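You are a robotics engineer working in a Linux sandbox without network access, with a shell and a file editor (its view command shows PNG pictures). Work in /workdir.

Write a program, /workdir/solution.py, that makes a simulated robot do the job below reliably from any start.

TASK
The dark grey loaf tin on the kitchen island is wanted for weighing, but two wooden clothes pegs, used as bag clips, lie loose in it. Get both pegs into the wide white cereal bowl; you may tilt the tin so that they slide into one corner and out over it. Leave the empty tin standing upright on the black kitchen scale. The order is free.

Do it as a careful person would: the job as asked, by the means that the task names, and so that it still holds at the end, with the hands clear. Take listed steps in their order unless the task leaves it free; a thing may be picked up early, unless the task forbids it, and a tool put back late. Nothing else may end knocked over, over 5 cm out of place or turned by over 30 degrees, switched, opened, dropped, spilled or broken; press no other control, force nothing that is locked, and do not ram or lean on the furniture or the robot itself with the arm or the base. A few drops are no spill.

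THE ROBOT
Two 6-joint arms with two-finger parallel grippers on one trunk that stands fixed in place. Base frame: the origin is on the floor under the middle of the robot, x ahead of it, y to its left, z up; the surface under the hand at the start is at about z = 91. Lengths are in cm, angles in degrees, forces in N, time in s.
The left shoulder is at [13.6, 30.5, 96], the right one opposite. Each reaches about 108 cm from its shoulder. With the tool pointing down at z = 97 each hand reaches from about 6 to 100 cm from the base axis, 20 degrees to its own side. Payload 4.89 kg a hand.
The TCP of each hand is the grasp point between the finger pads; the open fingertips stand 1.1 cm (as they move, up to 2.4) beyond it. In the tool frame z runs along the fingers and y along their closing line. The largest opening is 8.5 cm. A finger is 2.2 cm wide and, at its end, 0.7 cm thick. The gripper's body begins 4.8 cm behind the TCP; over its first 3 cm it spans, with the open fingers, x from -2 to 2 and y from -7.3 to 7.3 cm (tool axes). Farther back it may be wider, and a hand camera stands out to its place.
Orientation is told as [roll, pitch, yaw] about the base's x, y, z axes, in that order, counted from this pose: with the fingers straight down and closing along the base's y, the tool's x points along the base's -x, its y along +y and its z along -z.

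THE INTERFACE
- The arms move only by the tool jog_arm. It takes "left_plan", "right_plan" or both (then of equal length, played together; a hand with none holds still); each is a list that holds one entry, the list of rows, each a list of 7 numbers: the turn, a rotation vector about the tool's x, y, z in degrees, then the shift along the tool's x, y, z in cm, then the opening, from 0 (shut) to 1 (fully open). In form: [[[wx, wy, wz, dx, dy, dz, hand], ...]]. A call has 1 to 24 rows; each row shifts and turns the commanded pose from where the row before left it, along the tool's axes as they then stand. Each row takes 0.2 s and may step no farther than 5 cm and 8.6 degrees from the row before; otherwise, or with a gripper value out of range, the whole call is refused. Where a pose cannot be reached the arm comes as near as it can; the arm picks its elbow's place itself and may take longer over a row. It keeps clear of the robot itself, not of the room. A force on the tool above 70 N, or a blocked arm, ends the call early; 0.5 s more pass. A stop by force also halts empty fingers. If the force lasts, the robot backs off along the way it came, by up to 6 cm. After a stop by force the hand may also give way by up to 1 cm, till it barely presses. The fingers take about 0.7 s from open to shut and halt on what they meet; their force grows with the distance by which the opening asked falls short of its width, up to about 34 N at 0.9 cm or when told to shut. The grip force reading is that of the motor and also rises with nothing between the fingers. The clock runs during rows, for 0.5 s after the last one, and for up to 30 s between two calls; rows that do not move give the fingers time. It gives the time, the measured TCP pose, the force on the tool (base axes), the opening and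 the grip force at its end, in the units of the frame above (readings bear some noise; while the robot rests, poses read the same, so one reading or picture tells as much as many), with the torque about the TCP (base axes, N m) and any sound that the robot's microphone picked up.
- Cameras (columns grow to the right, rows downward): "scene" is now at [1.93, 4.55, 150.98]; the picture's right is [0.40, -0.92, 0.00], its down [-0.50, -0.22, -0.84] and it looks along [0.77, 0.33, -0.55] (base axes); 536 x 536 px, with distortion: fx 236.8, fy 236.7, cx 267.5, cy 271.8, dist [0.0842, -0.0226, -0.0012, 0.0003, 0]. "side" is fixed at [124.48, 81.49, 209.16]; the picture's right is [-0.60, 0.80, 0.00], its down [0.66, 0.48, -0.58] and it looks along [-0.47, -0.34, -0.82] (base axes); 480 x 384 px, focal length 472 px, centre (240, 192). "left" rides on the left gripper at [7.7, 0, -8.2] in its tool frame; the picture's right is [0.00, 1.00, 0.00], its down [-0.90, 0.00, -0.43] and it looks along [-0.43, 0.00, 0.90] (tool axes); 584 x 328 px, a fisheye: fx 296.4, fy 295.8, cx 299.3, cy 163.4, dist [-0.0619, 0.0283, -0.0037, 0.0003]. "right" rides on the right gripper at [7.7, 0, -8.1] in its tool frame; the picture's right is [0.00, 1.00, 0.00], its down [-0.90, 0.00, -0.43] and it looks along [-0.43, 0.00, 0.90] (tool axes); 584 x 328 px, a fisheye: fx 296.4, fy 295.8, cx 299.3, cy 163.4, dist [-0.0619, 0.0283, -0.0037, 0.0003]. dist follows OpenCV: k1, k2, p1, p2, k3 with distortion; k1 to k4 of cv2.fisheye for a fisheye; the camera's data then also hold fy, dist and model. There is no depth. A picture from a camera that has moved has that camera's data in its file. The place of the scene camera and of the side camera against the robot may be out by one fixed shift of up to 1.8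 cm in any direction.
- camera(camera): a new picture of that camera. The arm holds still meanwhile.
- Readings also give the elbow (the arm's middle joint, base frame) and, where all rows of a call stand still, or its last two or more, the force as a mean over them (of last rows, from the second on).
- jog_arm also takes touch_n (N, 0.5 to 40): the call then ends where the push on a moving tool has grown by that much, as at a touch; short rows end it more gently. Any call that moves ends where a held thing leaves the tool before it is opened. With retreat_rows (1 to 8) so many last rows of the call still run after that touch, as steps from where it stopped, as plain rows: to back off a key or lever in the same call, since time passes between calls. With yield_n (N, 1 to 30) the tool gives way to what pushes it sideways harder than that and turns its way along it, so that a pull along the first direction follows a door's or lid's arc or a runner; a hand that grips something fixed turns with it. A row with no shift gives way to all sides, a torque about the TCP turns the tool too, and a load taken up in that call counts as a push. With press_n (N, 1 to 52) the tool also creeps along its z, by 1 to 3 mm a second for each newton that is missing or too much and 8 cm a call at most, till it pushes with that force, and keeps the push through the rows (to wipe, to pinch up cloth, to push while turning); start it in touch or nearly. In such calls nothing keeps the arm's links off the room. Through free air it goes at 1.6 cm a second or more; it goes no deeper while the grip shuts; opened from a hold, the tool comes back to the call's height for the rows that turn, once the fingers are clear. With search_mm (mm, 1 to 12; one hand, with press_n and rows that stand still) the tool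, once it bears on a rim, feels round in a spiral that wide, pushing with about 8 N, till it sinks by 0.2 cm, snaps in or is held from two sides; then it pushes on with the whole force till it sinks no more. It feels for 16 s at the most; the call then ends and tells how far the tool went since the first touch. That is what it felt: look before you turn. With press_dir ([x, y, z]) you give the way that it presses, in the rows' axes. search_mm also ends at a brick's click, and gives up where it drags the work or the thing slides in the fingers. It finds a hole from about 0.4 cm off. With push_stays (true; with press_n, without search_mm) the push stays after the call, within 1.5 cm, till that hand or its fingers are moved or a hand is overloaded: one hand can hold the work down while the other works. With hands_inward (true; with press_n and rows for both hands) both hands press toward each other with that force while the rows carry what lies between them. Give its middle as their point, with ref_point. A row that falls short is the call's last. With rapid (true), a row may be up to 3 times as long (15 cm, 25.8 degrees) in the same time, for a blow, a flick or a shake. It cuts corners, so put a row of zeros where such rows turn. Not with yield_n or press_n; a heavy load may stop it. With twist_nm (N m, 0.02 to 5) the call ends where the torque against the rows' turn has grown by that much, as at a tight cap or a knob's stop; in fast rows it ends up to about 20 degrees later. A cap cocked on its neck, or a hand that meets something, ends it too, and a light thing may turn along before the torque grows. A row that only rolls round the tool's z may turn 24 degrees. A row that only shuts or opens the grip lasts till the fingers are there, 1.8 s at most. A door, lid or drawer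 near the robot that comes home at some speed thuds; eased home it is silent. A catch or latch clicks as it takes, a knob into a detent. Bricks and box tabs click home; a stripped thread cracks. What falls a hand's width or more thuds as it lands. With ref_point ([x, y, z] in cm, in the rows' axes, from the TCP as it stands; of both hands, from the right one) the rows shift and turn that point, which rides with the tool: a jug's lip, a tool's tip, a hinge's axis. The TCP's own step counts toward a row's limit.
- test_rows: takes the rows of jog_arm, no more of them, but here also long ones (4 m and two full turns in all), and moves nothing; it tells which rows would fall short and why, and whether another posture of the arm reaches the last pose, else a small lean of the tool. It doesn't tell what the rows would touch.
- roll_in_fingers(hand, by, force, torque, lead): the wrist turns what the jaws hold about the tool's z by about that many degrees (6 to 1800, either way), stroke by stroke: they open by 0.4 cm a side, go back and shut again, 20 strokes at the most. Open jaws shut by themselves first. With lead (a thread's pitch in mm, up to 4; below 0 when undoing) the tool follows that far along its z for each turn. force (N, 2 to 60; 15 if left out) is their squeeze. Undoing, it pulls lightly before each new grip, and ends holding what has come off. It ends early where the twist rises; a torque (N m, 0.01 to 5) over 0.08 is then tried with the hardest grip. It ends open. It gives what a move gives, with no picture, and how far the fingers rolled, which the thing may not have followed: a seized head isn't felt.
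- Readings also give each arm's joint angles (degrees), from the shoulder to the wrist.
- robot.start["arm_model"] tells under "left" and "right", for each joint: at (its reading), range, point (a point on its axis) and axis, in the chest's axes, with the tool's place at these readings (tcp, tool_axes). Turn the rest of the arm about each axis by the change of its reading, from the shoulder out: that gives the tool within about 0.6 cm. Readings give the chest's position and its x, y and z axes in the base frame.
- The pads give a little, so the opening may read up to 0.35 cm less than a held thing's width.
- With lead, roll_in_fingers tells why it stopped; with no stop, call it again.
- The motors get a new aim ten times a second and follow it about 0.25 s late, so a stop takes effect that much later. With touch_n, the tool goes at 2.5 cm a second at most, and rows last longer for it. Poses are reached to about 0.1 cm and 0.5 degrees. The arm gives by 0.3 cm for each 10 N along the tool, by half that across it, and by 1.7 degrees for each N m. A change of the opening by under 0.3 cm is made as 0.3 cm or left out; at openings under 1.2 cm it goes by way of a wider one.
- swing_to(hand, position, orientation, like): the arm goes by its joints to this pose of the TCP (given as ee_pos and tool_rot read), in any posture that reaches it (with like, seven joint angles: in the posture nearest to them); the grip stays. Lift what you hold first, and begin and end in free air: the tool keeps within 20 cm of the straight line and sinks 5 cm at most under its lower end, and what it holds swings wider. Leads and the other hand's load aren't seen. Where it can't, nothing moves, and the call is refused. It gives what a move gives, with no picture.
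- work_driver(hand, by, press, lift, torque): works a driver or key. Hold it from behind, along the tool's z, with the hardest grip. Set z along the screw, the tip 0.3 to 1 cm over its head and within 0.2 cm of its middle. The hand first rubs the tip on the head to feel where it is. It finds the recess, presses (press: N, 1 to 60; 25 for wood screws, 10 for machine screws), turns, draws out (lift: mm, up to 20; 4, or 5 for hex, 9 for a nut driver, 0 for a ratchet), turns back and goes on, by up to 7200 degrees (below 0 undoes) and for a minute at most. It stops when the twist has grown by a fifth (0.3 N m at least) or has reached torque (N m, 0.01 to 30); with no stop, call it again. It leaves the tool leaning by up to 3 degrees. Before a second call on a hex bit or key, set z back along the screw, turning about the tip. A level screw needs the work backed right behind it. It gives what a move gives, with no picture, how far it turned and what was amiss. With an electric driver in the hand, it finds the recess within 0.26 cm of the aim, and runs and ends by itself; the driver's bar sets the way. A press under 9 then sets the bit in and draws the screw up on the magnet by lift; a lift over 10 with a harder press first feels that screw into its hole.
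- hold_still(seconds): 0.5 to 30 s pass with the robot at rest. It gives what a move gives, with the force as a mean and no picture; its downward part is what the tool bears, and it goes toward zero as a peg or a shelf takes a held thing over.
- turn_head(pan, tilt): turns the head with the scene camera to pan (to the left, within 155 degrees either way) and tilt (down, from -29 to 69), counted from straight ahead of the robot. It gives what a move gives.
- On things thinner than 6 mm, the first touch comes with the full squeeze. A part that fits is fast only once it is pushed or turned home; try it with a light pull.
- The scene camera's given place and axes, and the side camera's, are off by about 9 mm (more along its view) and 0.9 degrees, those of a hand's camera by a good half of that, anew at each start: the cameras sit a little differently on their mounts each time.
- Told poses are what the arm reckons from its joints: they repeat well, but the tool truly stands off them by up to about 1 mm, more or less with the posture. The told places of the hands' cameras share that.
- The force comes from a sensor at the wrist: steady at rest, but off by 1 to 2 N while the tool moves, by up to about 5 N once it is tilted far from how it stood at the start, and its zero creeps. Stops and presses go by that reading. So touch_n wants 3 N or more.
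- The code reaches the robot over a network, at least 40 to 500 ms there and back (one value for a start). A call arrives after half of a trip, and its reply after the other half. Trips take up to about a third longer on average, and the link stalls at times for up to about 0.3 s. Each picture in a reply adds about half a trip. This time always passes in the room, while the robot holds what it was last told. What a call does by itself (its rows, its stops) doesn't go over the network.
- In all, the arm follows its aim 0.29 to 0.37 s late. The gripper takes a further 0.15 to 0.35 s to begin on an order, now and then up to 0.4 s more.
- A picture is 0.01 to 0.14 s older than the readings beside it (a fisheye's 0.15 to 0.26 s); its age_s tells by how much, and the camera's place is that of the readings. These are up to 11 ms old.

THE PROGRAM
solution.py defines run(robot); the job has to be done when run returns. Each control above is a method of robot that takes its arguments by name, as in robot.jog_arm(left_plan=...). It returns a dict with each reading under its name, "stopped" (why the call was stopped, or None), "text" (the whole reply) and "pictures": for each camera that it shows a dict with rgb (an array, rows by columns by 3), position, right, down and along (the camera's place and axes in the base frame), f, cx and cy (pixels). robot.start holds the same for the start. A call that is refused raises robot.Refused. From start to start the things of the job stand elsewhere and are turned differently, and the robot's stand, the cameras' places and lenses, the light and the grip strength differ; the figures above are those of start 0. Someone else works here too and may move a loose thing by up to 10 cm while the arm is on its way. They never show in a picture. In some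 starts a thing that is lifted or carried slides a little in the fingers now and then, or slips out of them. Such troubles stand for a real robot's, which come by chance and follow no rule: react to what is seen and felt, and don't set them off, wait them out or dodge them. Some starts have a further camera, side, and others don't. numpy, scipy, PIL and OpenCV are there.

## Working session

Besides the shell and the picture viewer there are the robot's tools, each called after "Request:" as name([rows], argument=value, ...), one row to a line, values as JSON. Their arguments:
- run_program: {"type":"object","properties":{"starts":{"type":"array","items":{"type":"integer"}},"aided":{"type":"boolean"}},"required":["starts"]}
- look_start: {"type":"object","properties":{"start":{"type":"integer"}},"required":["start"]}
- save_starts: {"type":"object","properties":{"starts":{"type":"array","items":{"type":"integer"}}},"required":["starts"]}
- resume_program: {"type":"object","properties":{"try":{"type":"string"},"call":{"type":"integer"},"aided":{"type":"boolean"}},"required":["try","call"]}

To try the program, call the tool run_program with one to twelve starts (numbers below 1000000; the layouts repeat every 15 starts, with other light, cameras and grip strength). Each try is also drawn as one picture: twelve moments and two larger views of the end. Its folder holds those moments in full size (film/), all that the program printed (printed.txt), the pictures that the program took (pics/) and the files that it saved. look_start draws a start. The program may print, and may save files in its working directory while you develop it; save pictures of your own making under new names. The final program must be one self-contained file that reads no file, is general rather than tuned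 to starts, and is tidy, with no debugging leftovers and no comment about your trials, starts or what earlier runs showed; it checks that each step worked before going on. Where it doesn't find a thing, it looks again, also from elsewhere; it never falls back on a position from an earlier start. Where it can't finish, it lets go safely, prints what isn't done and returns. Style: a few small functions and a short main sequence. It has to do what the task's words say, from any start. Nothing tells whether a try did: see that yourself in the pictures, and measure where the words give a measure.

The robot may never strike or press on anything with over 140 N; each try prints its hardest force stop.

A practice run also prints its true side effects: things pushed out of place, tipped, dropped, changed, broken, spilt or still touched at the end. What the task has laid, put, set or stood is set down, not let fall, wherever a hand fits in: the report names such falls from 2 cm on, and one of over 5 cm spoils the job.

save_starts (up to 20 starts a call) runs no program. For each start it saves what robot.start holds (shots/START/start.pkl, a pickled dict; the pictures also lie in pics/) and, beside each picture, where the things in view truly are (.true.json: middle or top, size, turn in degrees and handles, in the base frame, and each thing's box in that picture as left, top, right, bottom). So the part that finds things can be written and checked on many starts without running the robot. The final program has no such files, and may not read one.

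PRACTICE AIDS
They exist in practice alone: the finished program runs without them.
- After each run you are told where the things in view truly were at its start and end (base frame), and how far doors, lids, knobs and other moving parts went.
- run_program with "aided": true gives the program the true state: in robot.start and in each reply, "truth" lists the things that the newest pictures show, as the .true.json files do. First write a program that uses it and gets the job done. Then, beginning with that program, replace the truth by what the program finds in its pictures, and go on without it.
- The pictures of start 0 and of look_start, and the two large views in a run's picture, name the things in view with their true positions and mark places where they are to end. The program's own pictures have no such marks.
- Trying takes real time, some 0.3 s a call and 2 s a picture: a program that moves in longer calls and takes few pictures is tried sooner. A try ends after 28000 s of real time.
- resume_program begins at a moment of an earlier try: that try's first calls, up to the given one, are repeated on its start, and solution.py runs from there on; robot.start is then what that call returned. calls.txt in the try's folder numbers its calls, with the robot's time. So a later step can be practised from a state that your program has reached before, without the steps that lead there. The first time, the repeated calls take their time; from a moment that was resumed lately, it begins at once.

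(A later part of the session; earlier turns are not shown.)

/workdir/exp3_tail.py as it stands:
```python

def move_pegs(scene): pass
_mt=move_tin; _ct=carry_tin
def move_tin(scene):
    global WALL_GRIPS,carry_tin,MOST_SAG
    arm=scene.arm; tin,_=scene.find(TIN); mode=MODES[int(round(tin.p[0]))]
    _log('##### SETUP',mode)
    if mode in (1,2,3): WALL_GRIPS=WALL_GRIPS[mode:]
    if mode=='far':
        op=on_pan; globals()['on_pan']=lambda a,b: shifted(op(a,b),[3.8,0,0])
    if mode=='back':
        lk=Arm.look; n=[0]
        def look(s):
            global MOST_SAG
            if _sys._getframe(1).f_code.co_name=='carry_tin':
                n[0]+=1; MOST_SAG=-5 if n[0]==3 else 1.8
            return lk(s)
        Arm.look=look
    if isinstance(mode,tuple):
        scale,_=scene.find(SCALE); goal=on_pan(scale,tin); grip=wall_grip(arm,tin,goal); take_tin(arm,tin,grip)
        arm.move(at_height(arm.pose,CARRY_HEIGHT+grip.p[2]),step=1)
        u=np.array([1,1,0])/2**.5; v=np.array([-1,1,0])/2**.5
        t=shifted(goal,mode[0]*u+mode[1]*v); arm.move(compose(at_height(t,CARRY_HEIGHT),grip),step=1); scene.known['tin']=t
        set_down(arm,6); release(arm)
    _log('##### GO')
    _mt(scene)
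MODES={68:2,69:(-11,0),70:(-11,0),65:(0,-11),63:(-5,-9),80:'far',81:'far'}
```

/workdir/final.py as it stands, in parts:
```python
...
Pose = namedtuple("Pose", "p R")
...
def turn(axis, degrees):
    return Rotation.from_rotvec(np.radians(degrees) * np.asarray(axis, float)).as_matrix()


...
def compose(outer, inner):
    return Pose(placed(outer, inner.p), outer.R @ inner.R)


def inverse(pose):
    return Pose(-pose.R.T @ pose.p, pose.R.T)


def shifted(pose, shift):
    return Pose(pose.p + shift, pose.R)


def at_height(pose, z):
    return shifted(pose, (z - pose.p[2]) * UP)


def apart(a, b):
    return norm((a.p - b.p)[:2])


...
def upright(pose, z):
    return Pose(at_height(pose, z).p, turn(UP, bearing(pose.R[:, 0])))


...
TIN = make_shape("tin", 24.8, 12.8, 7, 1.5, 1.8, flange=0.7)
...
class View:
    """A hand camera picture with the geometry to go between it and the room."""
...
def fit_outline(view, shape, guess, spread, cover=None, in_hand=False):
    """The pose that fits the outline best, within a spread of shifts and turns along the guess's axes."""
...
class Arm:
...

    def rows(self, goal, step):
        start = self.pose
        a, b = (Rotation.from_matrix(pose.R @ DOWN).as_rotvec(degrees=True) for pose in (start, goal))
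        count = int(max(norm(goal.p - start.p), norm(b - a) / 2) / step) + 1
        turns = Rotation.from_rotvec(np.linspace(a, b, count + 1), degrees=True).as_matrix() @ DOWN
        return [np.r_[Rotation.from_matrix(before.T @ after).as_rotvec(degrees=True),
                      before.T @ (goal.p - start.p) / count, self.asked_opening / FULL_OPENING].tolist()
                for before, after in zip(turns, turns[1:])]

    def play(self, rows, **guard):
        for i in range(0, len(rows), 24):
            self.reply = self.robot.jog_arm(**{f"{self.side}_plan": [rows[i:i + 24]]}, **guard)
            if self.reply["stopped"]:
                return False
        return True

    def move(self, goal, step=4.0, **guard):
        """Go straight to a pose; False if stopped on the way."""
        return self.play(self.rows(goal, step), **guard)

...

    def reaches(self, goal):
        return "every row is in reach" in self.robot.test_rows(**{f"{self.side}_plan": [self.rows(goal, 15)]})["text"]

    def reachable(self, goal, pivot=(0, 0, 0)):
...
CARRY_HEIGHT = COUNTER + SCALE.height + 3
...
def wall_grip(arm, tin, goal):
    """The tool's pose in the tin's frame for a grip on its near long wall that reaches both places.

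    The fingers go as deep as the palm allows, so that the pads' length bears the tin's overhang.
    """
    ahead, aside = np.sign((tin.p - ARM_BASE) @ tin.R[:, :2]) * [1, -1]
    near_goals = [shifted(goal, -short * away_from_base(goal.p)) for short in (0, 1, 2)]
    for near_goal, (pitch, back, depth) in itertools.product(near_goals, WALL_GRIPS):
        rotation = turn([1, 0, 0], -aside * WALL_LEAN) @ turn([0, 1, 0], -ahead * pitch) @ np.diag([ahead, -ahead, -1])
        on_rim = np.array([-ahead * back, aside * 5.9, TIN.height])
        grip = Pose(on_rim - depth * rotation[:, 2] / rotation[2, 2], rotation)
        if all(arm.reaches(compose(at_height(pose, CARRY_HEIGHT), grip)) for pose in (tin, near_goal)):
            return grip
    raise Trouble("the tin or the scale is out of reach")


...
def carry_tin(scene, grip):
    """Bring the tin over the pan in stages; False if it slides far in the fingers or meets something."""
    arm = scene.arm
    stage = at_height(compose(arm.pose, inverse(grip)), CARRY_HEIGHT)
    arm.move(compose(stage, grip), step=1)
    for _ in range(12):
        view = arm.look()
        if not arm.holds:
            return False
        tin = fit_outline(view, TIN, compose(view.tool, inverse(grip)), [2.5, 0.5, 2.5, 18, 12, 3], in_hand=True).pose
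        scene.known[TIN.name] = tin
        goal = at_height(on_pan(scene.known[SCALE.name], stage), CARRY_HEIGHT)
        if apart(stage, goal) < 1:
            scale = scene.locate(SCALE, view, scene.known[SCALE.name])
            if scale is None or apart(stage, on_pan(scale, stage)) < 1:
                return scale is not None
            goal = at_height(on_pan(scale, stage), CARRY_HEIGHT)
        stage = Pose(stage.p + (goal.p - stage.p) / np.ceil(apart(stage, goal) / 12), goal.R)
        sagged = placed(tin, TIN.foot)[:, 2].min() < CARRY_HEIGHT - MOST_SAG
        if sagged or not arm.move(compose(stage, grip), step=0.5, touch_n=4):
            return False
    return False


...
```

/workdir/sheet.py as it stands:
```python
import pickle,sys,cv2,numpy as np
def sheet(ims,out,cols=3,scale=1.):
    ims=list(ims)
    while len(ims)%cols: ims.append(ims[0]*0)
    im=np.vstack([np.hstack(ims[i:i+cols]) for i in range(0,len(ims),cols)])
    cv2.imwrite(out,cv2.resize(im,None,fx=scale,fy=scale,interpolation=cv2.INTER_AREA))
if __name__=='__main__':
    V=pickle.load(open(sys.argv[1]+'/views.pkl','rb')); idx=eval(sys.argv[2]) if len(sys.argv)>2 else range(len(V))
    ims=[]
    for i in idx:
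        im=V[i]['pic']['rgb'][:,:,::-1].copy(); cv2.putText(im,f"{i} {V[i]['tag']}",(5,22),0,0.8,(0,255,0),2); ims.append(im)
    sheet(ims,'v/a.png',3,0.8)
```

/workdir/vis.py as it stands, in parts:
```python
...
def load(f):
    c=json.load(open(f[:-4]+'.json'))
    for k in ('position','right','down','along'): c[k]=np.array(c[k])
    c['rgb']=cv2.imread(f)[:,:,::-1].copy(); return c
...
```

Request:
run_program(starts=[103,115,0,12], aided=true)

```text
start 103: the program ran to its end; ended at 114 s after 72 calls; force stops 0; side effects: none; picture: runs/016_start103/film.png
truly, at the start (base frame, cm): clothes peg middle [64.6, 33.0, 91.9], turned 135.0 degrees; cereal bowl middle [61.1, 9.6, 94.1], turned 135.0 degrees; clothes peg middle [71.7, 40.0, 91.9], turned 135.0 degrees; loaf tin middle [68.2, 36.5, 94.5], turned -135.0 degrees; kitchen scale pan top [99.1, 45.1, 94.0], turned -135.0 degrees; radio crank middle [42.6, -4.6, 102.1], turned to -0.0 degrees (shut 0.0, open 360.0); crank weather radio middle [45.0, -2.3, 95.8], turned -135.0 degrees; radio band dial middle [38.9, -2.1, 94.0], turned to 0.0 degrees (shut 0.0, open 120.0); radio switch middle [42.3, 1.3, 94.3], turned to -0.0 degrees (shut 0.0, open 30.0); nickel coin middle [61.3, -23.3, 91.1], turned -137.0 degrees; quarter coin middle [66.7, -20.4, 91.1], turned 136.0 degrees; nickel coin middle [64.8, -23.8, 91.1], turned 117.0 degrees
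truly, at the end (base frame, cm): clothes peg middle [95.7, 41.6, 94.9], turned 136.0 degrees; cereal bowl middle [61.1, 9.6, 94.1], turned 135.0 degrees; clothes peg middle [102.6, 48.9, 94.9], turned 136.0 degrees; loaf tin middle [99.2, 45.3, 97.5], turned -134.0 degrees; kitchen scale pan top [99.1, 45.1, 94.0], turned -135.0 degrees; kitchen scale tare button middle [88.7, 48.2, 94.1], slid to -0.0 (shut 0.0, open 0.2); coffee mill crank middle [111.6, 57.3, 105.9], turned to -0.0 degrees (shut 0.0, open 360.0); kitchen scale middle [97.9, 46.4, 92.5], turned -135.0 degrees; radio crank middle [42.6, -4.6, 102.1], turned to -0.0 degrees (shut 0.0, open 360.0); coffee mill middle [118.4, 62.6, 100.3], turned -135.0 degrees; grey pastry board middle [113.4, 25.2, 91.6], turned 139.0 degrees; grounds cup middle [117.4, 63.6, 94.1], turned 135.0 degrees; nickel coin middle [61.3, -23.3, 91.1], turned -137.0 degrees; penny coin middle [63.9, -26.5, 91.1], turned 155.0 degrees; quarter coin middle [65.6, -29.3, 91.1], turned -171.0 degrees; nickel coin middle [64.8, -23.8, 91.1], turned 117.0 degrees
truly, parts that move: radio crank turns from 0 (shut) to 360 (open) degrees: -0 at the start, -0 to -0 on the way, -0 at the end; radio band dial turns from 0 (shut) to 120 (open) degrees: 0 at the start, 0 to 0 on the way, 0 at the end; radio switch turns from 0 (shut) to 30 (open) degrees: -0 at the start, -0 to -0 on the way, -0 at the end; kitchen scale tare button slides from 0 (shut) to 2 (open) mm: -0 at the start, -0 to -0 on the way, -0 at the end; coffee mill crank turns from 0 (shut) to 360 (open) degrees: -0 at the start, -0 to -0 on the way, -0 at the end
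Done: both pegs lie in the bowl and the empty tin stands on the scale.

start 115: the program ran to its end; ended at 351 s after 251 calls; force stops 0; side effects: none; picture: runs/016_start115/film.png
truly, at the start (base frame, cm): clothes peg middle [65.8, 31.7, 91.9], turned 135.0 degrees; cereal bowl middle [60.7, 10.7, 94.1], turned 39.0 degrees; clothes peg middle [72.9, 38.8, 91.9], turned 135.0 degrees; loaf tin middle [69.4, 35.3, 94.5], turned -135.0 degrees; kitchen scale pan top [100.3, 43.9, 94.0], turned -135.0 degrees; radio crank middle [43.8, -5.9, 102.1], turned to -0.0 degrees (shut 0.0, open 360.0); crank weather radio middle [46.2, -3.5, 95.8], turned -135.0 degrees; radio switch middle [43.5, 0.0, 94.3], turned to -0.0 degrees (shut 0.0, open 30.0); radio band dial middle [40.1, -3.3, 94.0], turned to 0.0 degrees (shut 0.0, open 120.0); nickel coin middle [61.3, -23.3, 91.1], turned -137.0 degrees; quarter coin middle [66.7, -20.4, 91.1], turned 136.0 degrees; nickel coin middle [64.8, -23.8, 91.1], turned 117.0 degrees; penny coin middle [63.9, -26.5, 91.1], turned 155.0 degrees; penny coin middle [68.4, -22.6, 91.1], turned 102.0 degrees; mug middle [77.6, -6.2, 95.8], turned -165.0 degrees; quarter coin middle [67.2, -24.7, 91.1], turned 83.0 degrees
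truly, at the end (base frame, cm): clothes peg middle [86.1, 30.9, 92.7], turned 128.0 degrees; cereal bowl middle [60.7, 10.7, 94.1], turned 39.0 degrees; clothes peg middle [93.3, 37.9, 94.7], turned 135.0 degrees; loaf tin middle [90.2, 35.0, 96.5], turned -135.0 degrees; kitchen scale pan top [100.3, 43.9, 94.0], turned -135.0 degrees; radio crank middle [43.8, -5.9, 102.1], turned to -0.0 degrees (shut 0.0, open 360.0); nickel coin middle [61.3, -23.3, 91.1], turned -137.0 degrees; penny coin middle [63.9, -26.5, 91.1], turned 155.0 degrees; quarter coin middle [65.6, -29.3, 91.1], turned -171.0 degrees; coin bank lid middle [77.7, -35.3, 101.9], turned to -0.0 degrees (shut 0.0, open 90.0); nickel coin middle [64.8, -23.8, 91.1], turned 117.0 degrees; quarter coin middle [67.2, -24.7, 91.1], turned 83.0 degrees; penny coin middle [68.2, -26.9, 91.1], turned 49.0 degrees; kitchen scale tare button middle [89.9, 47.0, 94.1], slid to -0.0 (shut 0.0, open 0.2); quarter coin middle [66.7, -20.4, 91.1], turned 136.0 degrees; penny coin middle [68.4, -22.6, 91.1], turned 102.0 degrees
truly, parts that move: radio crank turns from 0 (shut) to 360 (open) degrees: -0 at the start, -0 to -0 on the way, -0 at the end; radio switch turns from 0 (shut) to 30 (open) degrees: -0 at the start, -0 to -0 on the way, -0 at the end; radio band dial turns from 0 (shut) to 120 (open) degrees: 0 at the start, 0 to 0 on the way, 0 at the end; coin bank lid turns from 0 (shut) to 90 (open) degrees: -0 at the start, -0 to -0 on the way, -0 at the end; kitchen scale tare button slides from 0 (shut) to 2 (open) mm: -0 at the start, -0 to -0 on the way, -0 at the end; coffee mill crank turns from 0 (shut) to 360 (open) degrees: -0 at the start, -0 to -0 on the way, -0 at the end
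Stopped, as the tin could not be stood on the pan. Not done: the empty tin upright onto the scale.

start 0: the program ran to its end; ended at 136 s after 95 calls; force stops 0; side effects: none; picture: runs/016_start0/film.png
truly, at the start (base frame, cm): clothes peg middle [61.5, 36.1, 91.9], turned 135.0 degrees; cereal bowl middle [64.5, 14.0, 94.1], turned -60.0 degrees; clothes peg middle [68.6, 43.1, 91.9], turned 135.0 degrees; loaf tin middle [65.1, 39.6, 94.5], turned -135.0 degrees; kitchen scale pan top [96.0, 48.2, 94.0], turned -135.0 degrees; radio crank middle [39.5, -1.5, 102.1], turned to -0.0 degrees (shut 0.0, open 360.0); crank weather radio middle [41.9, 0.8, 95.8], turned -135.0 degrees; radio switch middle [39.2, 4.4, 94.3], turned to -0.0 degrees (shut 0.0, open 30.0); radio band dial middle [35.8, 1.0, 94.0], turned to 0.0 degrees (shut 0.0, open 120.0); nickel coin middle [57.8, -19.7, 91.1], turned -137.0 degrees; quarter coin middle [63.1, -16.9, 91.1], turned 136.0 degrees; nickel coin middle [61.2, -20.2, 91.1], turned 117.0 degrees; penny coin middle [60.3, -23.0, 91.1], turned 155.0 degrees
truly, at the end (base frame, cm): clothes peg middle [92.0, 43.9, 94.9], turned 137.0 degrees; cereal bowl middle [64.5, 14.0, 94.1], turned -60.0 degrees; clothes peg middle [98.8, 51.2, 94.9], turned 137.0 degrees; loaf tin middle [95.2, 47.8, 97.5], turned -133.0 degrees; kitchen scale pan top [96.0, 48.2, 94.0], turned -135.0 degrees; coffee mill crank middle [108.5, 60.4, 105.9], turned to -0.0 degrees (shut 0.0, open 360.0); kitchen scale tare button middle [85.6, 51.3, 94.1], slid to -0.0 (shut 0.0, open 0.2); kitchen scale middle [94.8, 49.5, 92.5], turned -135.0 degrees; coffee mill middle [115.3, 65.8, 100.3], turned -135.0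 degrees; grey pastry board middle [110.3, 28.3, 91.6], turned 139.0 degrees; grounds cup middle [114.3, 66.7, 94.1], turned 135.0 degrees; radio crank middle [39.5, -1.5, 102.1], turned to -0.0 degrees (shut 0.0, open 360.0); coin bank lid middle [74.2, -31.8, 101.9], turned to -0.0 degrees (shut 0.0, open 90.0); nickel coin middle [57.8, -19.7, 91.1], turned -137.0 degrees; penny coin middle [60.3, -23.0, 91.1], turned 155.0 degrees; quarter coin middle [62.1, -25.7, 91.1], turned -171.0 degrees
truly, parts that move: radio crank turns from 0 (shut) to 360 (open) degrees: -0 at the start, -0 to -0 on the way, -0 at the end; radio switch turns from 0 (shut) to 30 (open) degrees: -0 at the start, -0 to -0 on the way, -0 at the end; radio band dial turns from 0 (shut) to 120 (open) degrees: 0 at the start, 0 to 0 on the way, 0 at the end; coin bank lid turns from 0 (shut) to 90 (open) degrees: -0 at the start, -0 to -0 on the way, -0 at the end; kitchen scale tare button slides from 0 (shut) to 2 (open) mm: -0 at the start, -0 to -0 on the way, -0 at the end; coffee mill crank turns from 0 (shut) to 360 (open) degrees: -0 at the start, -0 to -0 on the way, -0 at the end
Done: both pegs lie in the bowl and the empty tin stands on the scale.

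start 12: the program ran to its end; ended at 49 s after 61 calls; force stops 0; side effects: none; picture: runs/016_start12/film.png
truly, at the start (base frame, cm): clothes peg middle [76.9, 20.6, 91.9], turned 135.0 degrees; cereal bowl middle [64.6, 7.8, 94.1], turned -140.0 degrees; clothes peg middle [84.0, 27.7, 91.9], turned 135.0 degrees; loaf tin middle [80.5, 24.2, 94.5], turned -135.0 degrees; kitchen scale pan top [111.4, 32.8, 94.0], turned -135.0 degrees; radio crank middle [54.9, -17.0, 102.1], turned to -0.0 degrees (shut 0.0, open 360.0); radio band dial middle [51.2, -14.4, 94.0], turned to 0.0 degrees (shut 0.0, open 120.0); radio switch middle [54.6, -11.1, 94.3], turned to -0.0 degrees (shut 0.0, open 30.0); crank weather radio middle [57.3, -14.6, 95.8], turned -135.0 degrees
truly, at the end (base frame, cm): clothes peg middle [76.9, 20.6, 91.9], turned 135.0 degrees; cereal bowl middle [64.6, 7.8, 94.1], turned -140.0 degrees; clothes peg middle [84.0, 27.7, 91.9], turned 135.0 degrees; loaf tin middle [80.5, 24.2, 94.5], turned -135.0 degrees; kitchen scale pan top [111.4, 32.8, 94.0], turned -135.0 degrees; kitchen scale tare button middle [101.0, 35.9, 94.1], slid to -0.0 (shut 0.0, open 0.2); radio crank middle [54.9, -17.0, 102.1], turned to -0.0 degrees (shut 0.0, open 360.0); kitchen scale middle [110.2, 34.1, 92.5], turned -135.0 degrees; coffee mill crank middle [123.9, 45.0, 105.9], turned to -0.0 degrees (shut 0.0, open 360.0)
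truly, parts that move: radio crank turns from 0 (shut) to 360 (open) degrees: -0 at the start, -0 to -0 on the way, -0 at the end; radio band dial turns from 0 (shut) to 120 (open) degrees: 0 at the start, 0 to 0 on the way, 0 at the end; radio switch turns from 0 (shut) to 30 (open) degrees: -0 at the start, -0 to -0 on the way, -0 at the end; kitchen scale tare button slides from 0 (shut) to 2 (open) mm: -0 at the start, -0 to -0 on the way, -0 at the end; coffee mill crank turns from 0 (shut) to 360 (open) degrees: -0 at the start, -0 to -0 on the way, -0 at the end
Stopped, as the tin or the scale is out of reach. Not done: the empty tin upright onto the scale.
```

```bash
cd /workdir && for s in 115 0; do echo == $s; awk '/GO/{f=1} f' runs/016_start$s/log.txt | cut -c1-170 | awk '/wall_grip/{n++} n<=1' | head -48; done; echo == 103;  awk '/wall_grip/{f=1} f' runs/016_start103/log.txt | cut -c1-170 | head -14; python3 sheet.py runs/016_start115 "range(7,13)"
```

```text
== 115
##### GO
play 84.5 12  [88.82, 35.75, 117.64] [9.8, -11.2, -45.6] F [1.2, -0.1, 1.1] op 3.52 el 32.0 
LOOK 7 look_at F [1.1, -0.1, 1.1]
   = fit_outline ['tin'] P([91.44 35.02 91.  ] yaw-138 tilt0) q0.46 s1.00
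   = fit_outline ['tin'] P([91.32 36.26 94.  ] yaw-142 tilt0) q0.48 s1.00
   = fit_outline ['tin'] P([91.84 36.04 93.13] yaw-136 tilt10) q0.64 s1.00
   = stands_on_pan  False
play 92.3 12  [91.84, 44.59, 113.55] [14.2, 14.6, -133.0] F [0.6, -0.2, 0.0] op 3.52 el 41.5 
LOOK 8 look_at F [0.5, -0.5, 0.5]
   = fit_outline ['scale'] P([99.09 45.09 91.  ] yaw134 tilt0) q0.95 s0.66
   = locate_scale  P([99.09 45.09 91.  ] yaw134 tilt0)
   = wall_grip  P([-0.57 -5.35  4.6 ] yaw-169 tilt42)
play 96.0 3  [91.84, 44.59, 113.53] [14.2, 14.6, -132.9] F [0.8, -0.4, 0.5] op 3.52 el 41.6 
play 98.0 6  [80.32, 36.92, 110.89] [19.8, 48.2, -123.3] F [3.5, -0.4, 2.9] op 3.52 el 92.7 
play 99.4 3  [86.89, 40.86, 104.55] [19.5, 48.1, -123.5] F [3.1, -1.0, 4.2] op 3.52 el 85.9 
LOOK 9 take_tin F [3.6, -0.8, 2.9]
   = fit_outline ['tin'] P([91.85 35.89 93.11] yaw-137 tilt10) q0.62 s0.54
play 105.1 14 {'touch_n': 6} [87.95, 39.68, 97.76] [19.1, 48.4, -123.4] F [3.4, -0.4, 3.8] op 3.52 el 86.3 
play 107.2 3  [87.94, 39.68, 97.74] [18.6, 48.5, -123.8] F [2.9, -0.9, 2.9] op 0.75 el 86.2 
   = take_tin  True
play 108.8 4  [87.91, 39.75, 101.69] [19.0, 48.5, -123.4] F [3.4, -0.3, -1.4] op 0.75 el 84.8 
LOOK 10 carry_tin F [3.4, -0.5, -1.4]
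   = fit_outline ['tin'] P([91.87 35.71 97.15] yaw-133 tilt12) q0.75 s0.40
   = carry_tin  False
play 112.5 1  [87.96, 39.68, 101.67] [19.0, 48.5, -123.5] F [3.5, 0.0, -1.8] op 0.75 el 84.7 
play 117.9 35 {'touch_n': 7} [87.92, 39.55, 97.71] [19.0, 48.6, -123.5] F [3.3, -0.5, 0.8] op 0.75 el 86.4 STOP
   = set_down  True
play 119.7 3  [87.92, 39.56, 97.71] [19.0, 48.6, -123.5] F [3.3, 0.1, 2.7] op 3.52 el 86.3 
play 121.4 4  [86.95, 40.73, 104.54] [19.0, 48.5, -123.5] F [3.2, 0.0, 3.1] op 3.52 el 85.6 
play 123.4 6  [80.32, 36.49, 110.75] [19.0, 48.6, -123.5] F [3.2, 0.0, 3.1] op 3.52 el 92.4 
   = put_back  None
play 124.4 1  [80.31, 36.45, 111.97] [19.0, 48.5, -123.5] F [3.1, -0.3, 3.4] op 3.52 el 91.4 
play 128.8 13  [88.31, 35.26, 120.82] [9.5, -11.3, -44.3] F [1.9, 0.9, 0.5] op 3.52 el 24.0 
LOOK 11 look_at F [1.0, 1.0, 0.5]
   = fit_outline ['tin'] P([91.33 34.8  91.  ] yaw-137 tilt0) q0.49 s1.00
   = fit_outline ['tin'] P([91.1  35.38 94.  ] yaw-137 tilt0) q0.52 s1.00
   = fit_outline ['tin'] P([91.84 35.74 93.02] yaw-136 tilt9) q0.64 s1.00
   = stands_on_pan  False
play 136.5 12  [91.83, 44.75, 113.56] [13.7, 14.9, -134.2] F [0.7, 0.1, 0.8] op 3.52 el 41.2 
LOOK 12 look_at F [0.9, -0.2, 0.4]
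   = fit_outline ['scale'] P([99.12 45.06 91.  ] yaw135 tilt0) q0.94 s0.68
   = locate_scale  P([99.12 45.06 91.  ] yaw135 tilt0)
== 0
##### GO
play 83.8 12  [95.92, 39.85, 116.16] [21.9, -20.9, -49.9] F [0.5, -0.4, -0.6] op 3.53 el 38.9 
LOOK 7 look_at F [0.7, -0.5, -0.5]
   = fit_outline ['tin'] P([104.9   41.81  91.  ] yaw-153 tilt0) q0.37 s0.97
   = fit_outline ['tin'] P([102.95  42.15  94.  ] yaw-138 tilt0) q0.37 s1.00
   = fit_outline ['tin'] P([103.9   41.05  92.89] yaw-140 tilt14) q0.68 s1.00
   = stands_on_pan  False
play 90.9 12  [89.3, 48.95, 114.08] [9.7, 11.9, -134.8] F [0.5, -0.1, -0.2] op 3.53 el 39.5 
LOOK 8 look_at F [0.4, -0.4, -0.2]
   = fit_outline ['scale'] P([94.68 49.43 91.  ] yaw135 tilt0) q0.99 s0.62
   = locate_scale  P([94.68 49.43 91.  ] yaw135 tilt0)
   = wall_grip  P([-0.57 -5.35  4.6 ] yaw-169 tilt42)
play 94.2 3  [89.31, 48.92, 114.06] [9.7, 11.8, -134.7] F [0.3, -0.3, -0.5] op 3.53 el 39.5 
play 96.9 5  [97.57, 40.73, 113.58] [-1.3, 36.8, -141.4] F [0.8, -0.2, -0.1] op 3.53 el 33.0 
play 99.3 3  [102.06, 44.59, 105.61] [-1.9, 36.9, -141.7] F [0.9, -0.9, 0.3] op 3.53 el 27.0 
LOOK 9 take_tin F [1.0, -1.0, 0.2]
   = fit_outline ['tin'] P([103.1   41.02  93.05] yaw-139 tilt14) q0.67 s0.54
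play 104.7 14 {'touch_n': 6} [101.98, 44.66, 98.75] [-1.4, 37.1, -141.4] F [0.8, -0.7, 1.7] op 3.53 el 37.1 
play 106.7 3  [101.96, 44.65, 98.57] [-1.7, 36.9, -141.5] F [0.7, -1.6, 0.1] op 0.73 el 37.0 
   = take_tin  True
play 108.5 5  [101.94, 44.67, 102.82] [-1.6, 37.2, -141.6] F [0.7, -1.0, -4.4] op 0.73 el 32.6 
LOOK 10 carry_tin F [0.9, -1.1, -4.4]
   = fit_outline ['tin'] P([103.45  40.17  97.75] yaw-140 tilt13) q0.72 s0.35
play 117.6 25 {'touch_n': 4} [92.39, 52.57, 101.58] [17.0, 38.7, -124.0] F [0.9, -1.1, -4.2] op 0.73 el 72.6 
LOOK 11 carry_tin F [0.9, -1.2, -4.2]
   = fit_outline ['tin'] P([95.85 47.78 97.52] yaw-136 tilt5) q0.75 s0.39
   = fit_outline ['scale'] P([94.52 49.28 91.  ] yaw132 tilt0) q1.00 s0.20
   = locate_scale  P([94.52 49.28 91.  ] yaw132 tilt0)
   = carry_tin  True
play 125.2 31 {'touch_n': 7} [92.4, 52.51, 98.27] [16.9, 38.0, -124.0] F [0.5, -0.8, -0.9] op 0.73 el 74.1 STOP
   = set_down  True
play 127.2 3  [92.39, 52.51, 98.27] [17.3, 38.5, -123.7] F [0.7, -0.8, 0.1] op 3.46 el 74.5 
play 128.9 4  [91.25, 53.53, 105.06] [17.3, 38.5, -123.7] F [0.8, -1.0, 0.0] op 3.46 el 72.7 
play 130.7 5  [85.42, 50.37, 112.51] [17.3, 38.5, -123.7] F [0.7, -0.6, 0.2] op 3.46 el 79.1 
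play 134.9 12  [90.8, 46.53, 120.82] [15.4, -12.4, -48.2] F [-0.1, -0.1, -0.8] op 3.46 el 26.2 
LOOK 12 look_at F [-0.5, -0.2, -0.7]
   = fit_outline ['tin'] P([97.62 48.02 91.  ] yaw-134 tilt0) q0.52 s1.00
   = fit_outline ['tin'] P([95.37 47.78 94.  ] yaw-133 tilt0) q0.63 s1.00
   = fit_outline ['tin'] P([95.11 48.07 93.65] yaw-133 tilt3) q0.65 s1.00
   = stands_on_pan  True
== 103
   = wall_grip  P([ 0.92 -5.42  4.9 ] yaw-168 tilt46)
play 54.5 3  [92.42, 46.07, 114.11] [10.2, 11.1, -133.4] F [-0.4, -0.3, 0.2] op 3.49 el 26.1 
play 57.5 10  [56.57, 37.39, 109.74] [17.7, 42.4, -123.1] F [-1.3, 0.6, -0.6] op 3.49 el 125.7 
play 59.0 3  [62.8, 40.92, 102.81] [18.1, 42.7, -122.3] F [-1.6, 0.6, 0.1] op 3.49 el 125.0 
LOOK 7 take_tin F [-1.6, 0.5, 0.0]
   = fit_outline ['tin'] P([68.38 36.53 91.  ] yaw-135 tilt0) q0.78 s0.60
play 65.3 15 {'touch_n': 6} [63.81, 39.86, 95.92] [17.7, 42.6, -122.6] F [-1.4, 0.7, 3.7] op 3.49 el 126.9 
play 67.2 3  [63.85, 39.84, 95.85] [17.2, 42.3, -123.1] F [-0.9, 1.1, 0.0] op 0.79 el 126.8 
   = take_tin  True
play 69.6 7  [63.87, 39.89, 101.88] [17.6, 42.6, -122.7] F [-1.1, 1.6, -4.9] op 0.79 el 123.6 
LOOK 8 carry_tin F [-1.3, 1.6, -4.4]
   = fit_outline ['tin'] P([68.75 36.74 97.06] yaw-136 tilt1) q0.74 s0.45
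play 77.8 22 {'touch_n': 4} [74.02, 42.68, 101.8] [17.6, 42.6, -122.7] F [-1.9, 1.1, -4.4] op 0.79 el 108.5 
LOOK 9 carry_tin F [-1.7, 1.0, -4.5]
```

View /workdir/v/a.png

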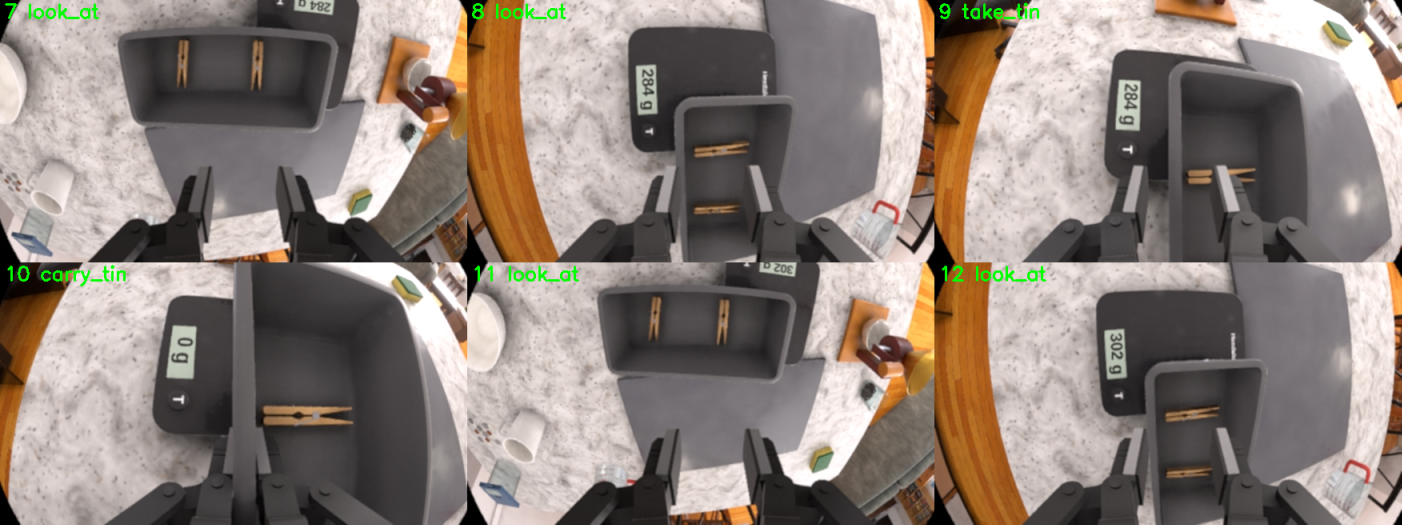

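```bash
cd /workdir && python3 - <<'E'
s=open('final.py').read()
def rep(a,b):
    global s
    assert s.count(a)==1,(s.count(a),a)
    s=s.replace(a,b)
rep("stage = at_height(compose(arm.pose, inverse(grip)), CARRY_HEIGHT)","stage = upright(compose(arm.pose, inverse(grip)), CARRY_HEIGHT)")
rep('''    def rows(self, goal, step):
        start = self.pose
''','''    def rows(self, start, goal, step):
''')
rep("self.play(self.rows(goal, step), **guard)","self.play(self.rows(self.pose, goal, step), **guard)")
rep('''    def reaches(self, goal):
        return "every row is in reach" in self.robot.test_rows(**{f"{self.side}_plan": [self.rows(goal, 15)]})["text"]
''','''    def reaches(self, *path):
        rows = [row for start, goal in zip((self.pose, *path), path) for row in self.rows(start, goal, 15)]
        return "every row is in reach" in self.robot.test_rows(**{f"{self.side}_plan": [rows]})["text"]
''')
rep("if all(arm.reaches(compose(at_height(pose, CARRY_HEIGHT), grip)) for pose in (tin, near_goal)):","if arm.reaches(*(compose(upright(pose, CARRY_HEIGHT), grip) for pose in (tin, near_goal))):")
open('final.py','w').write(s)
E
cat final.py dev_tail.py exp3_tail.py > solution.py
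```

```text
(no output)
```

Request:
run_program(starts=[115,12,4], aided=true)

```text
start 115: the program ran to its end; ended at 134 s after 91 calls; force stops 0; side effects: none; picture: runs/017_start115/film.png
truly, at the start (base frame, cm): clothes peg middle [65.8, 31.7, 91.9], turned 135.0 degrees; cereal bowl middle [60.7, 10.7, 94.1], turned 39.0 degrees; clothes peg middle [72.9, 38.8, 91.9], turned 135.0 degrees; loaf tin middle [69.4, 35.3, 94.5], turned -135.0 degrees; kitchen scale pan top [100.3, 43.9, 94.0], turned -135.0 degrees; radio crank middle [43.8, -5.9, 102.1], turned to -0.0 degrees (shut 0.0, open 360.0); crank weather radio middle [46.2, -3.5, 95.8], turned -135.0 degrees; radio switch middle [43.5, 0.0, 94.3], turned to -0.0 degrees (shut 0.0, open 30.0); radio band dial middle [40.1, -3.3, 94.0], turned to 0.0 degrees (shut 0.0, open 120.0); nickel coin middle [61.3, -23.3, 91.1], turned -137.0 degrees; quarter coin middle [66.7, -20.4, 91.1], turned 136.0 degrees; nickel coin middle [64.8, -23.8, 91.1], turned 117.0 degrees; penny coin middle [63.9, -26.5, 91.1], turned 155.0 degrees; penny coin middle [68.4, -22.6, 91.1], turned 102.0 degrees; mug middle [77.6, -6.2, 95.8], turned -165.0 degrees; quarter coin middle [67.2, -24.7, 91.1], turned 83.0 degrees
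truly, at the end (base frame, cm): clothes peg middle [95.8, 38.9, 94.9], turned 140.0 degrees; cereal bowl middle [60.7, 10.7, 94.1], turned 39.0 degrees; clothes peg middle [101.9, 45.5, 94.9], turned 150.0 degrees; loaf tin middle [100.3, 43.9, 97.5], turned -133.0 degrees; kitchen scale pan top [100.3, 43.9, 94.0], turned -135.0 degrees; kitchen scale tare button middle [89.9, 47.0, 94.1], slid to -0.0 (shut 0.0, open 0.2); coffee mill crank middle [112.8, 56.1, 105.9], turned to -0.0 degrees (shut 0.0, open 360.0); kitchen scale middle [99.1, 45.2, 92.5], turned -135.0 degrees; radio crank middle [43.8, -5.9, 102.1], turned to -0.0 degrees (shut 0.0, open 360.0); nickel coin middle [61.3, -23.3, 91.1], turned -137.0 degrees; penny coin middle [63.9, -26.5, 91.1], turned 155.0 degrees; quarter coin middle [65.6, -29.3, 91.1], turned -171.0 degrees; coin bank lid middle [77.7, -35.3, 101.9], turned to -0.0 degrees (shut 0.0, open 90.0); nickel coin middle [64.8, -23.8, 91.1], turned 117.0 degrees; quarter coin middle [67.2, -24.7, 91.1], turned 83.0 degrees; penny coin middle [68.2, -26.9, 91.1], turned 49.0 degrees
truly, parts that move: radio crank turns from 0 (shut) to 360 (open) degrees: -0 at the start, -0 to -0 on the way, -0 at the end; radio switch turns from 0 (shut) to 30 (open) degrees: -0 at the start, -0 to -0 on the way, -0 at the end; radio band dial turns from 0 (shut) to 120 (open) degrees: 0 at the start, 0 to 0 on the way, 0 at the end; coin bank lid turns from 0 (shut) to 90 (open) degrees: -0 at the start, -0 to -0 on the way, -0 at the end; kitchen scale tare button slides from 0 (shut) to 2 (open) mm: -0 at the start, -0 to -0 on the way, -0 at the end; coffee mill crank turns from 0 (shut) to 360 (open) degrees: -0 at the start, -0 to -0 on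 the way, -0 at the end
Done: both pegs lie in the bowl and the empty tin stands on the scale.

start 12: the program ran to its end; ended at 95 s after 83 calls; force stops 0; side effects: none; picture: runs/017_start12/film.png
truly, at the start (base frame, cm): clothes peg middle [76.9, 20.6, 91.9], turned 135.0 degrees; cereal bowl middle [64.6, 7.8, 94.1], turned -140.0 degrees; clothes peg middle [84.0, 27.7, 91.9], turned 135.0 degrees; loaf tin middle [80.5, 24.2, 94.5], turned -135.0 degrees; kitchen scale pan top [111.4, 32.8, 94.0], turned -135.0 degrees; radio crank middle [54.9, -17.0, 102.1], turned to -0.0 degrees (shut 0.0, open 360.0); radio band dial middle [51.2, -14.4, 94.0], turned to 0.0 degrees (shut 0.0, open 120.0); radio switch middle [54.6, -11.1, 94.3], turned to -0.0 degrees (shut 0.0, open 30.0); crank weather radio middle [57.3, -14.6, 95.8], turned -135.0 degrees
truly, at the end (base frame, cm): clothes peg middle [109.3, 28.8, 94.9], turned 136.0 degrees; cereal bowl middle [64.6, 7.8, 94.1], turned -140.0 degrees; clothes peg middle [116.2, 36.1, 94.9], turned 136.0 degrees; loaf tin middle [112.7, 32.4, 97.5], turned -134.0 degrees; kitchen scale pan top [111.4, 32.8, 94.0], turned -135.0 degrees; kitchen scale tare button middle [101.0, 35.9, 94.1], slid to -0.0 (shut 0.0, open 0.2); kitchen scale middle [110.2, 34.1, 92.5], turned -135.0 degrees; coffee mill crank middle [123.9, 45.0, 105.9], turned to -0.0 degrees (shut 0.0, open 360.0); radio crank middle [54.9, -17.0, 102.1], turned to -0.0 degrees (shut 0.0, open 360.0); coffee mill middle [130.7, 50.3, 100.3], turned -135.0 degrees; grey pastry board middle [125.7, 12.9, 91.6], turned 139.0 degrees
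truly, parts that move: radio crank turns from 0 (shut) to 360 (open) degrees: -0 at the start, -0 to -0 on the way, -0 at the end; radio band dial turns from 0 (shut) to 120 (open) degrees: 0 at the start, 0 to 0 on the way, 0 at the end; radio switch turns from 0 (shut) to 30 (open) degrees: -0 at the start, -0 to -0 on the way, -0 at the end; kitchen scale tare button slides from 0 (shut) to 2 (open) mm: -0 at the start, -0 to -0 on the way, -0 at the end; coffee mill crank turns from 0 (shut) to 360 (open) degrees: -0 at the start, -0 to -0 on the way, -0 at the end
Done: both pegs lie in the bowl and the empty tin stands on the scale.

start 4: the program ran to its end; ended at 132 s after 89 calls; force stops 0; side effects: none; picture: runs/017_start4/film.png
truly, at the start (base frame, cm): clothes peg middle [59.5, 38.0, 91.9], turned 135.0 degrees; cereal bowl middle [56.0, 14.7, 94.1], turned 135.0 degrees; clothes peg middle [66.6, 45.1, 91.9], turned 135.0 degrees; loaf tin middle [63.1, 41.6, 94.5], turned -135.0 degrees; kitchen scale pan top [94.0, 50.2, 94.0], turned -135.0 degrees; radio crank middle [37.5, 0.4, 102.1], turned to -0.0 degrees (shut 0.0, open 360.0); crank weather radio middle [39.9, 2.8, 95.8], turned -135.0 degrees; radio switch middle [37.2, 6.3, 94.3], turned to -0.0 degrees (shut 0.0, open 30.0); radio band dial middle [33.8, 3.0, 94.0], turned to 0.0 degrees (shut 0.0, open 120.0)
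truly, at the end (base frame, cm): clothes peg middle [90.6, 45.4, 94.9], turned 138.0 degrees; cereal bowl middle [56.0, 14.7, 94.1], turned 135.0 degrees; clothes peg middle [97.3, 52.8, 94.9], turned 138.0 degrees; loaf tin middle [93.2, 49.7, 97.5], turned -132.0 degrees; kitchen scale pan top [94.0, 50.2, 94.0], turned -135.0 degrees; coffee mill crank middle [106.5, 62.4, 105.9], turned to -0.0 degrees (shut 0.0, open 360.0); kitchen scale tare button middle [83.6, 53.3, 94.1], slid to -0.0 (shut 0.0, open 0.2); kitchen scale middle [92.8, 51.5, 92.5], turned -135.0 degrees; coffee mill middle [113.3, 67.7, 100.3], turned -135.0 degrees; grey pastry board middle [108.3, 30.3, 91.6], turned 139.0 degrees; grounds cup middle [112.3, 68.7, 94.1], turned 135.0 degrees
truly, parts that move: radio crank turns from 0 (shut) to 360 (open) degrees: -0 at the start, -0 to -0 on the way, -0 at the end; radio switch turns from 0 (shut) to 30 (open) degrees: -0 at the start, -0 to -0 on the way, -0 at the end; radio band dial turns from 0 (shut) to 120 (open) degrees: 0 at the start, 0 to 0 on the way, 0 at the end; kitchen scale tare button slides from 0 (shut) to 2 (open) mm: -0 at the start, -0 to -0 on the way, -0 at the end; coffee mill crank turns from 0 (shut) to 360 (open) degrees: -0 at the start, -0 to -0 on the way, -0 at the end
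Done: both pegs lie in the bowl and the empty tin stands on the scale.
```

```bash
cd /workdir && cat > t9.py <<'E'
import pickle,glob
from final import *
np.set_printoptions(suppress=True,precision=1,linewidth=200)
rot=turn([1,0,0],-13)@turn([0,1,0],-40)@np.diag([1,-1,-1]); grip=Pose(np.array([-1.5,5.9,7])-2.4*rot[:,2]/rot[2,2],rot)
for d in sorted(glob.glob('runs/013*')+glob.glob('runs/017*')+['runs/016_start0','runs/015_start12']):
    V=pickle.load(open(d+'/views.pkl','rb')); out=[]
    for v in V:
        if v['tag']!='carry_tin': continue
        w=View(v['pic'],Pose(*v['pose']),v['opening'],v['mount']); tin=compose(w.tool,inverse(grip)); e=[]
        for sh in (0,6,-6):
            f=fit_outline(w,TIN,shifted(tin,sh*tin.R[:,0]),[10,2,0,0,0,10])
            e.append(apart(f.pose,tin))
        out.append('%s q%.2f'%(np.array(e),f.quality))
    print(d[5:],' | '.join(out))
E
python3 t9.py
```

```text
013_start101 [0.2 0.2 0.2] q0.79 | [0.2 0.2 0.2] q0.74 | [0.4 0.4 0.4] q0.71 | [0.4 0.4 0.4] q0.75
013_start103 [0.3 0.3 0.3] q0.74 | [0.4 0.4 0.4] q0.59 | [0.6 0.6 0.6] q0.65 | [0.5 0.5 0.5] q0.63
013_start107 [0.3 0.3 0.3] q0.77 | [0.3 0.3 0.3] q0.73 | [0.2 0.2 0.2] q0.73 | [0.2 0.2 0.2] q0.71
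013_start115 [0.3 0.3 0.3] q0.75 | [0.2 0.2 0.2] q0.71 | [0.1 0.  0.1] q0.68 | [0.2 0.2 0.2] q0.72
015_start12 [0.3 0.2 0.2] q0.78 | [0.2 0.8 0.2] q0.72 | [0.1 0.2 0.1] q0.72 | [0.2 0.2 0.2] q0.67
016_start0 [0.9 0.8 0.8] q0.59 | [1.  1.  0.8] q0.62
017_start115 [0.1 0.1 0.1] q0.67 | [0. 0. 0.] q0.69
017_start12 [0.9 0.9 0.4] q0.63 | [0.9 0.9 0.9] q0.55 | [1.2 0.9 0.9] q0.61 | [0.4 0.8 0.8] q0.54
017_start4 [1.  0.9 0.9] q0.66 | [1.  0.9 1. ] q0.66
```

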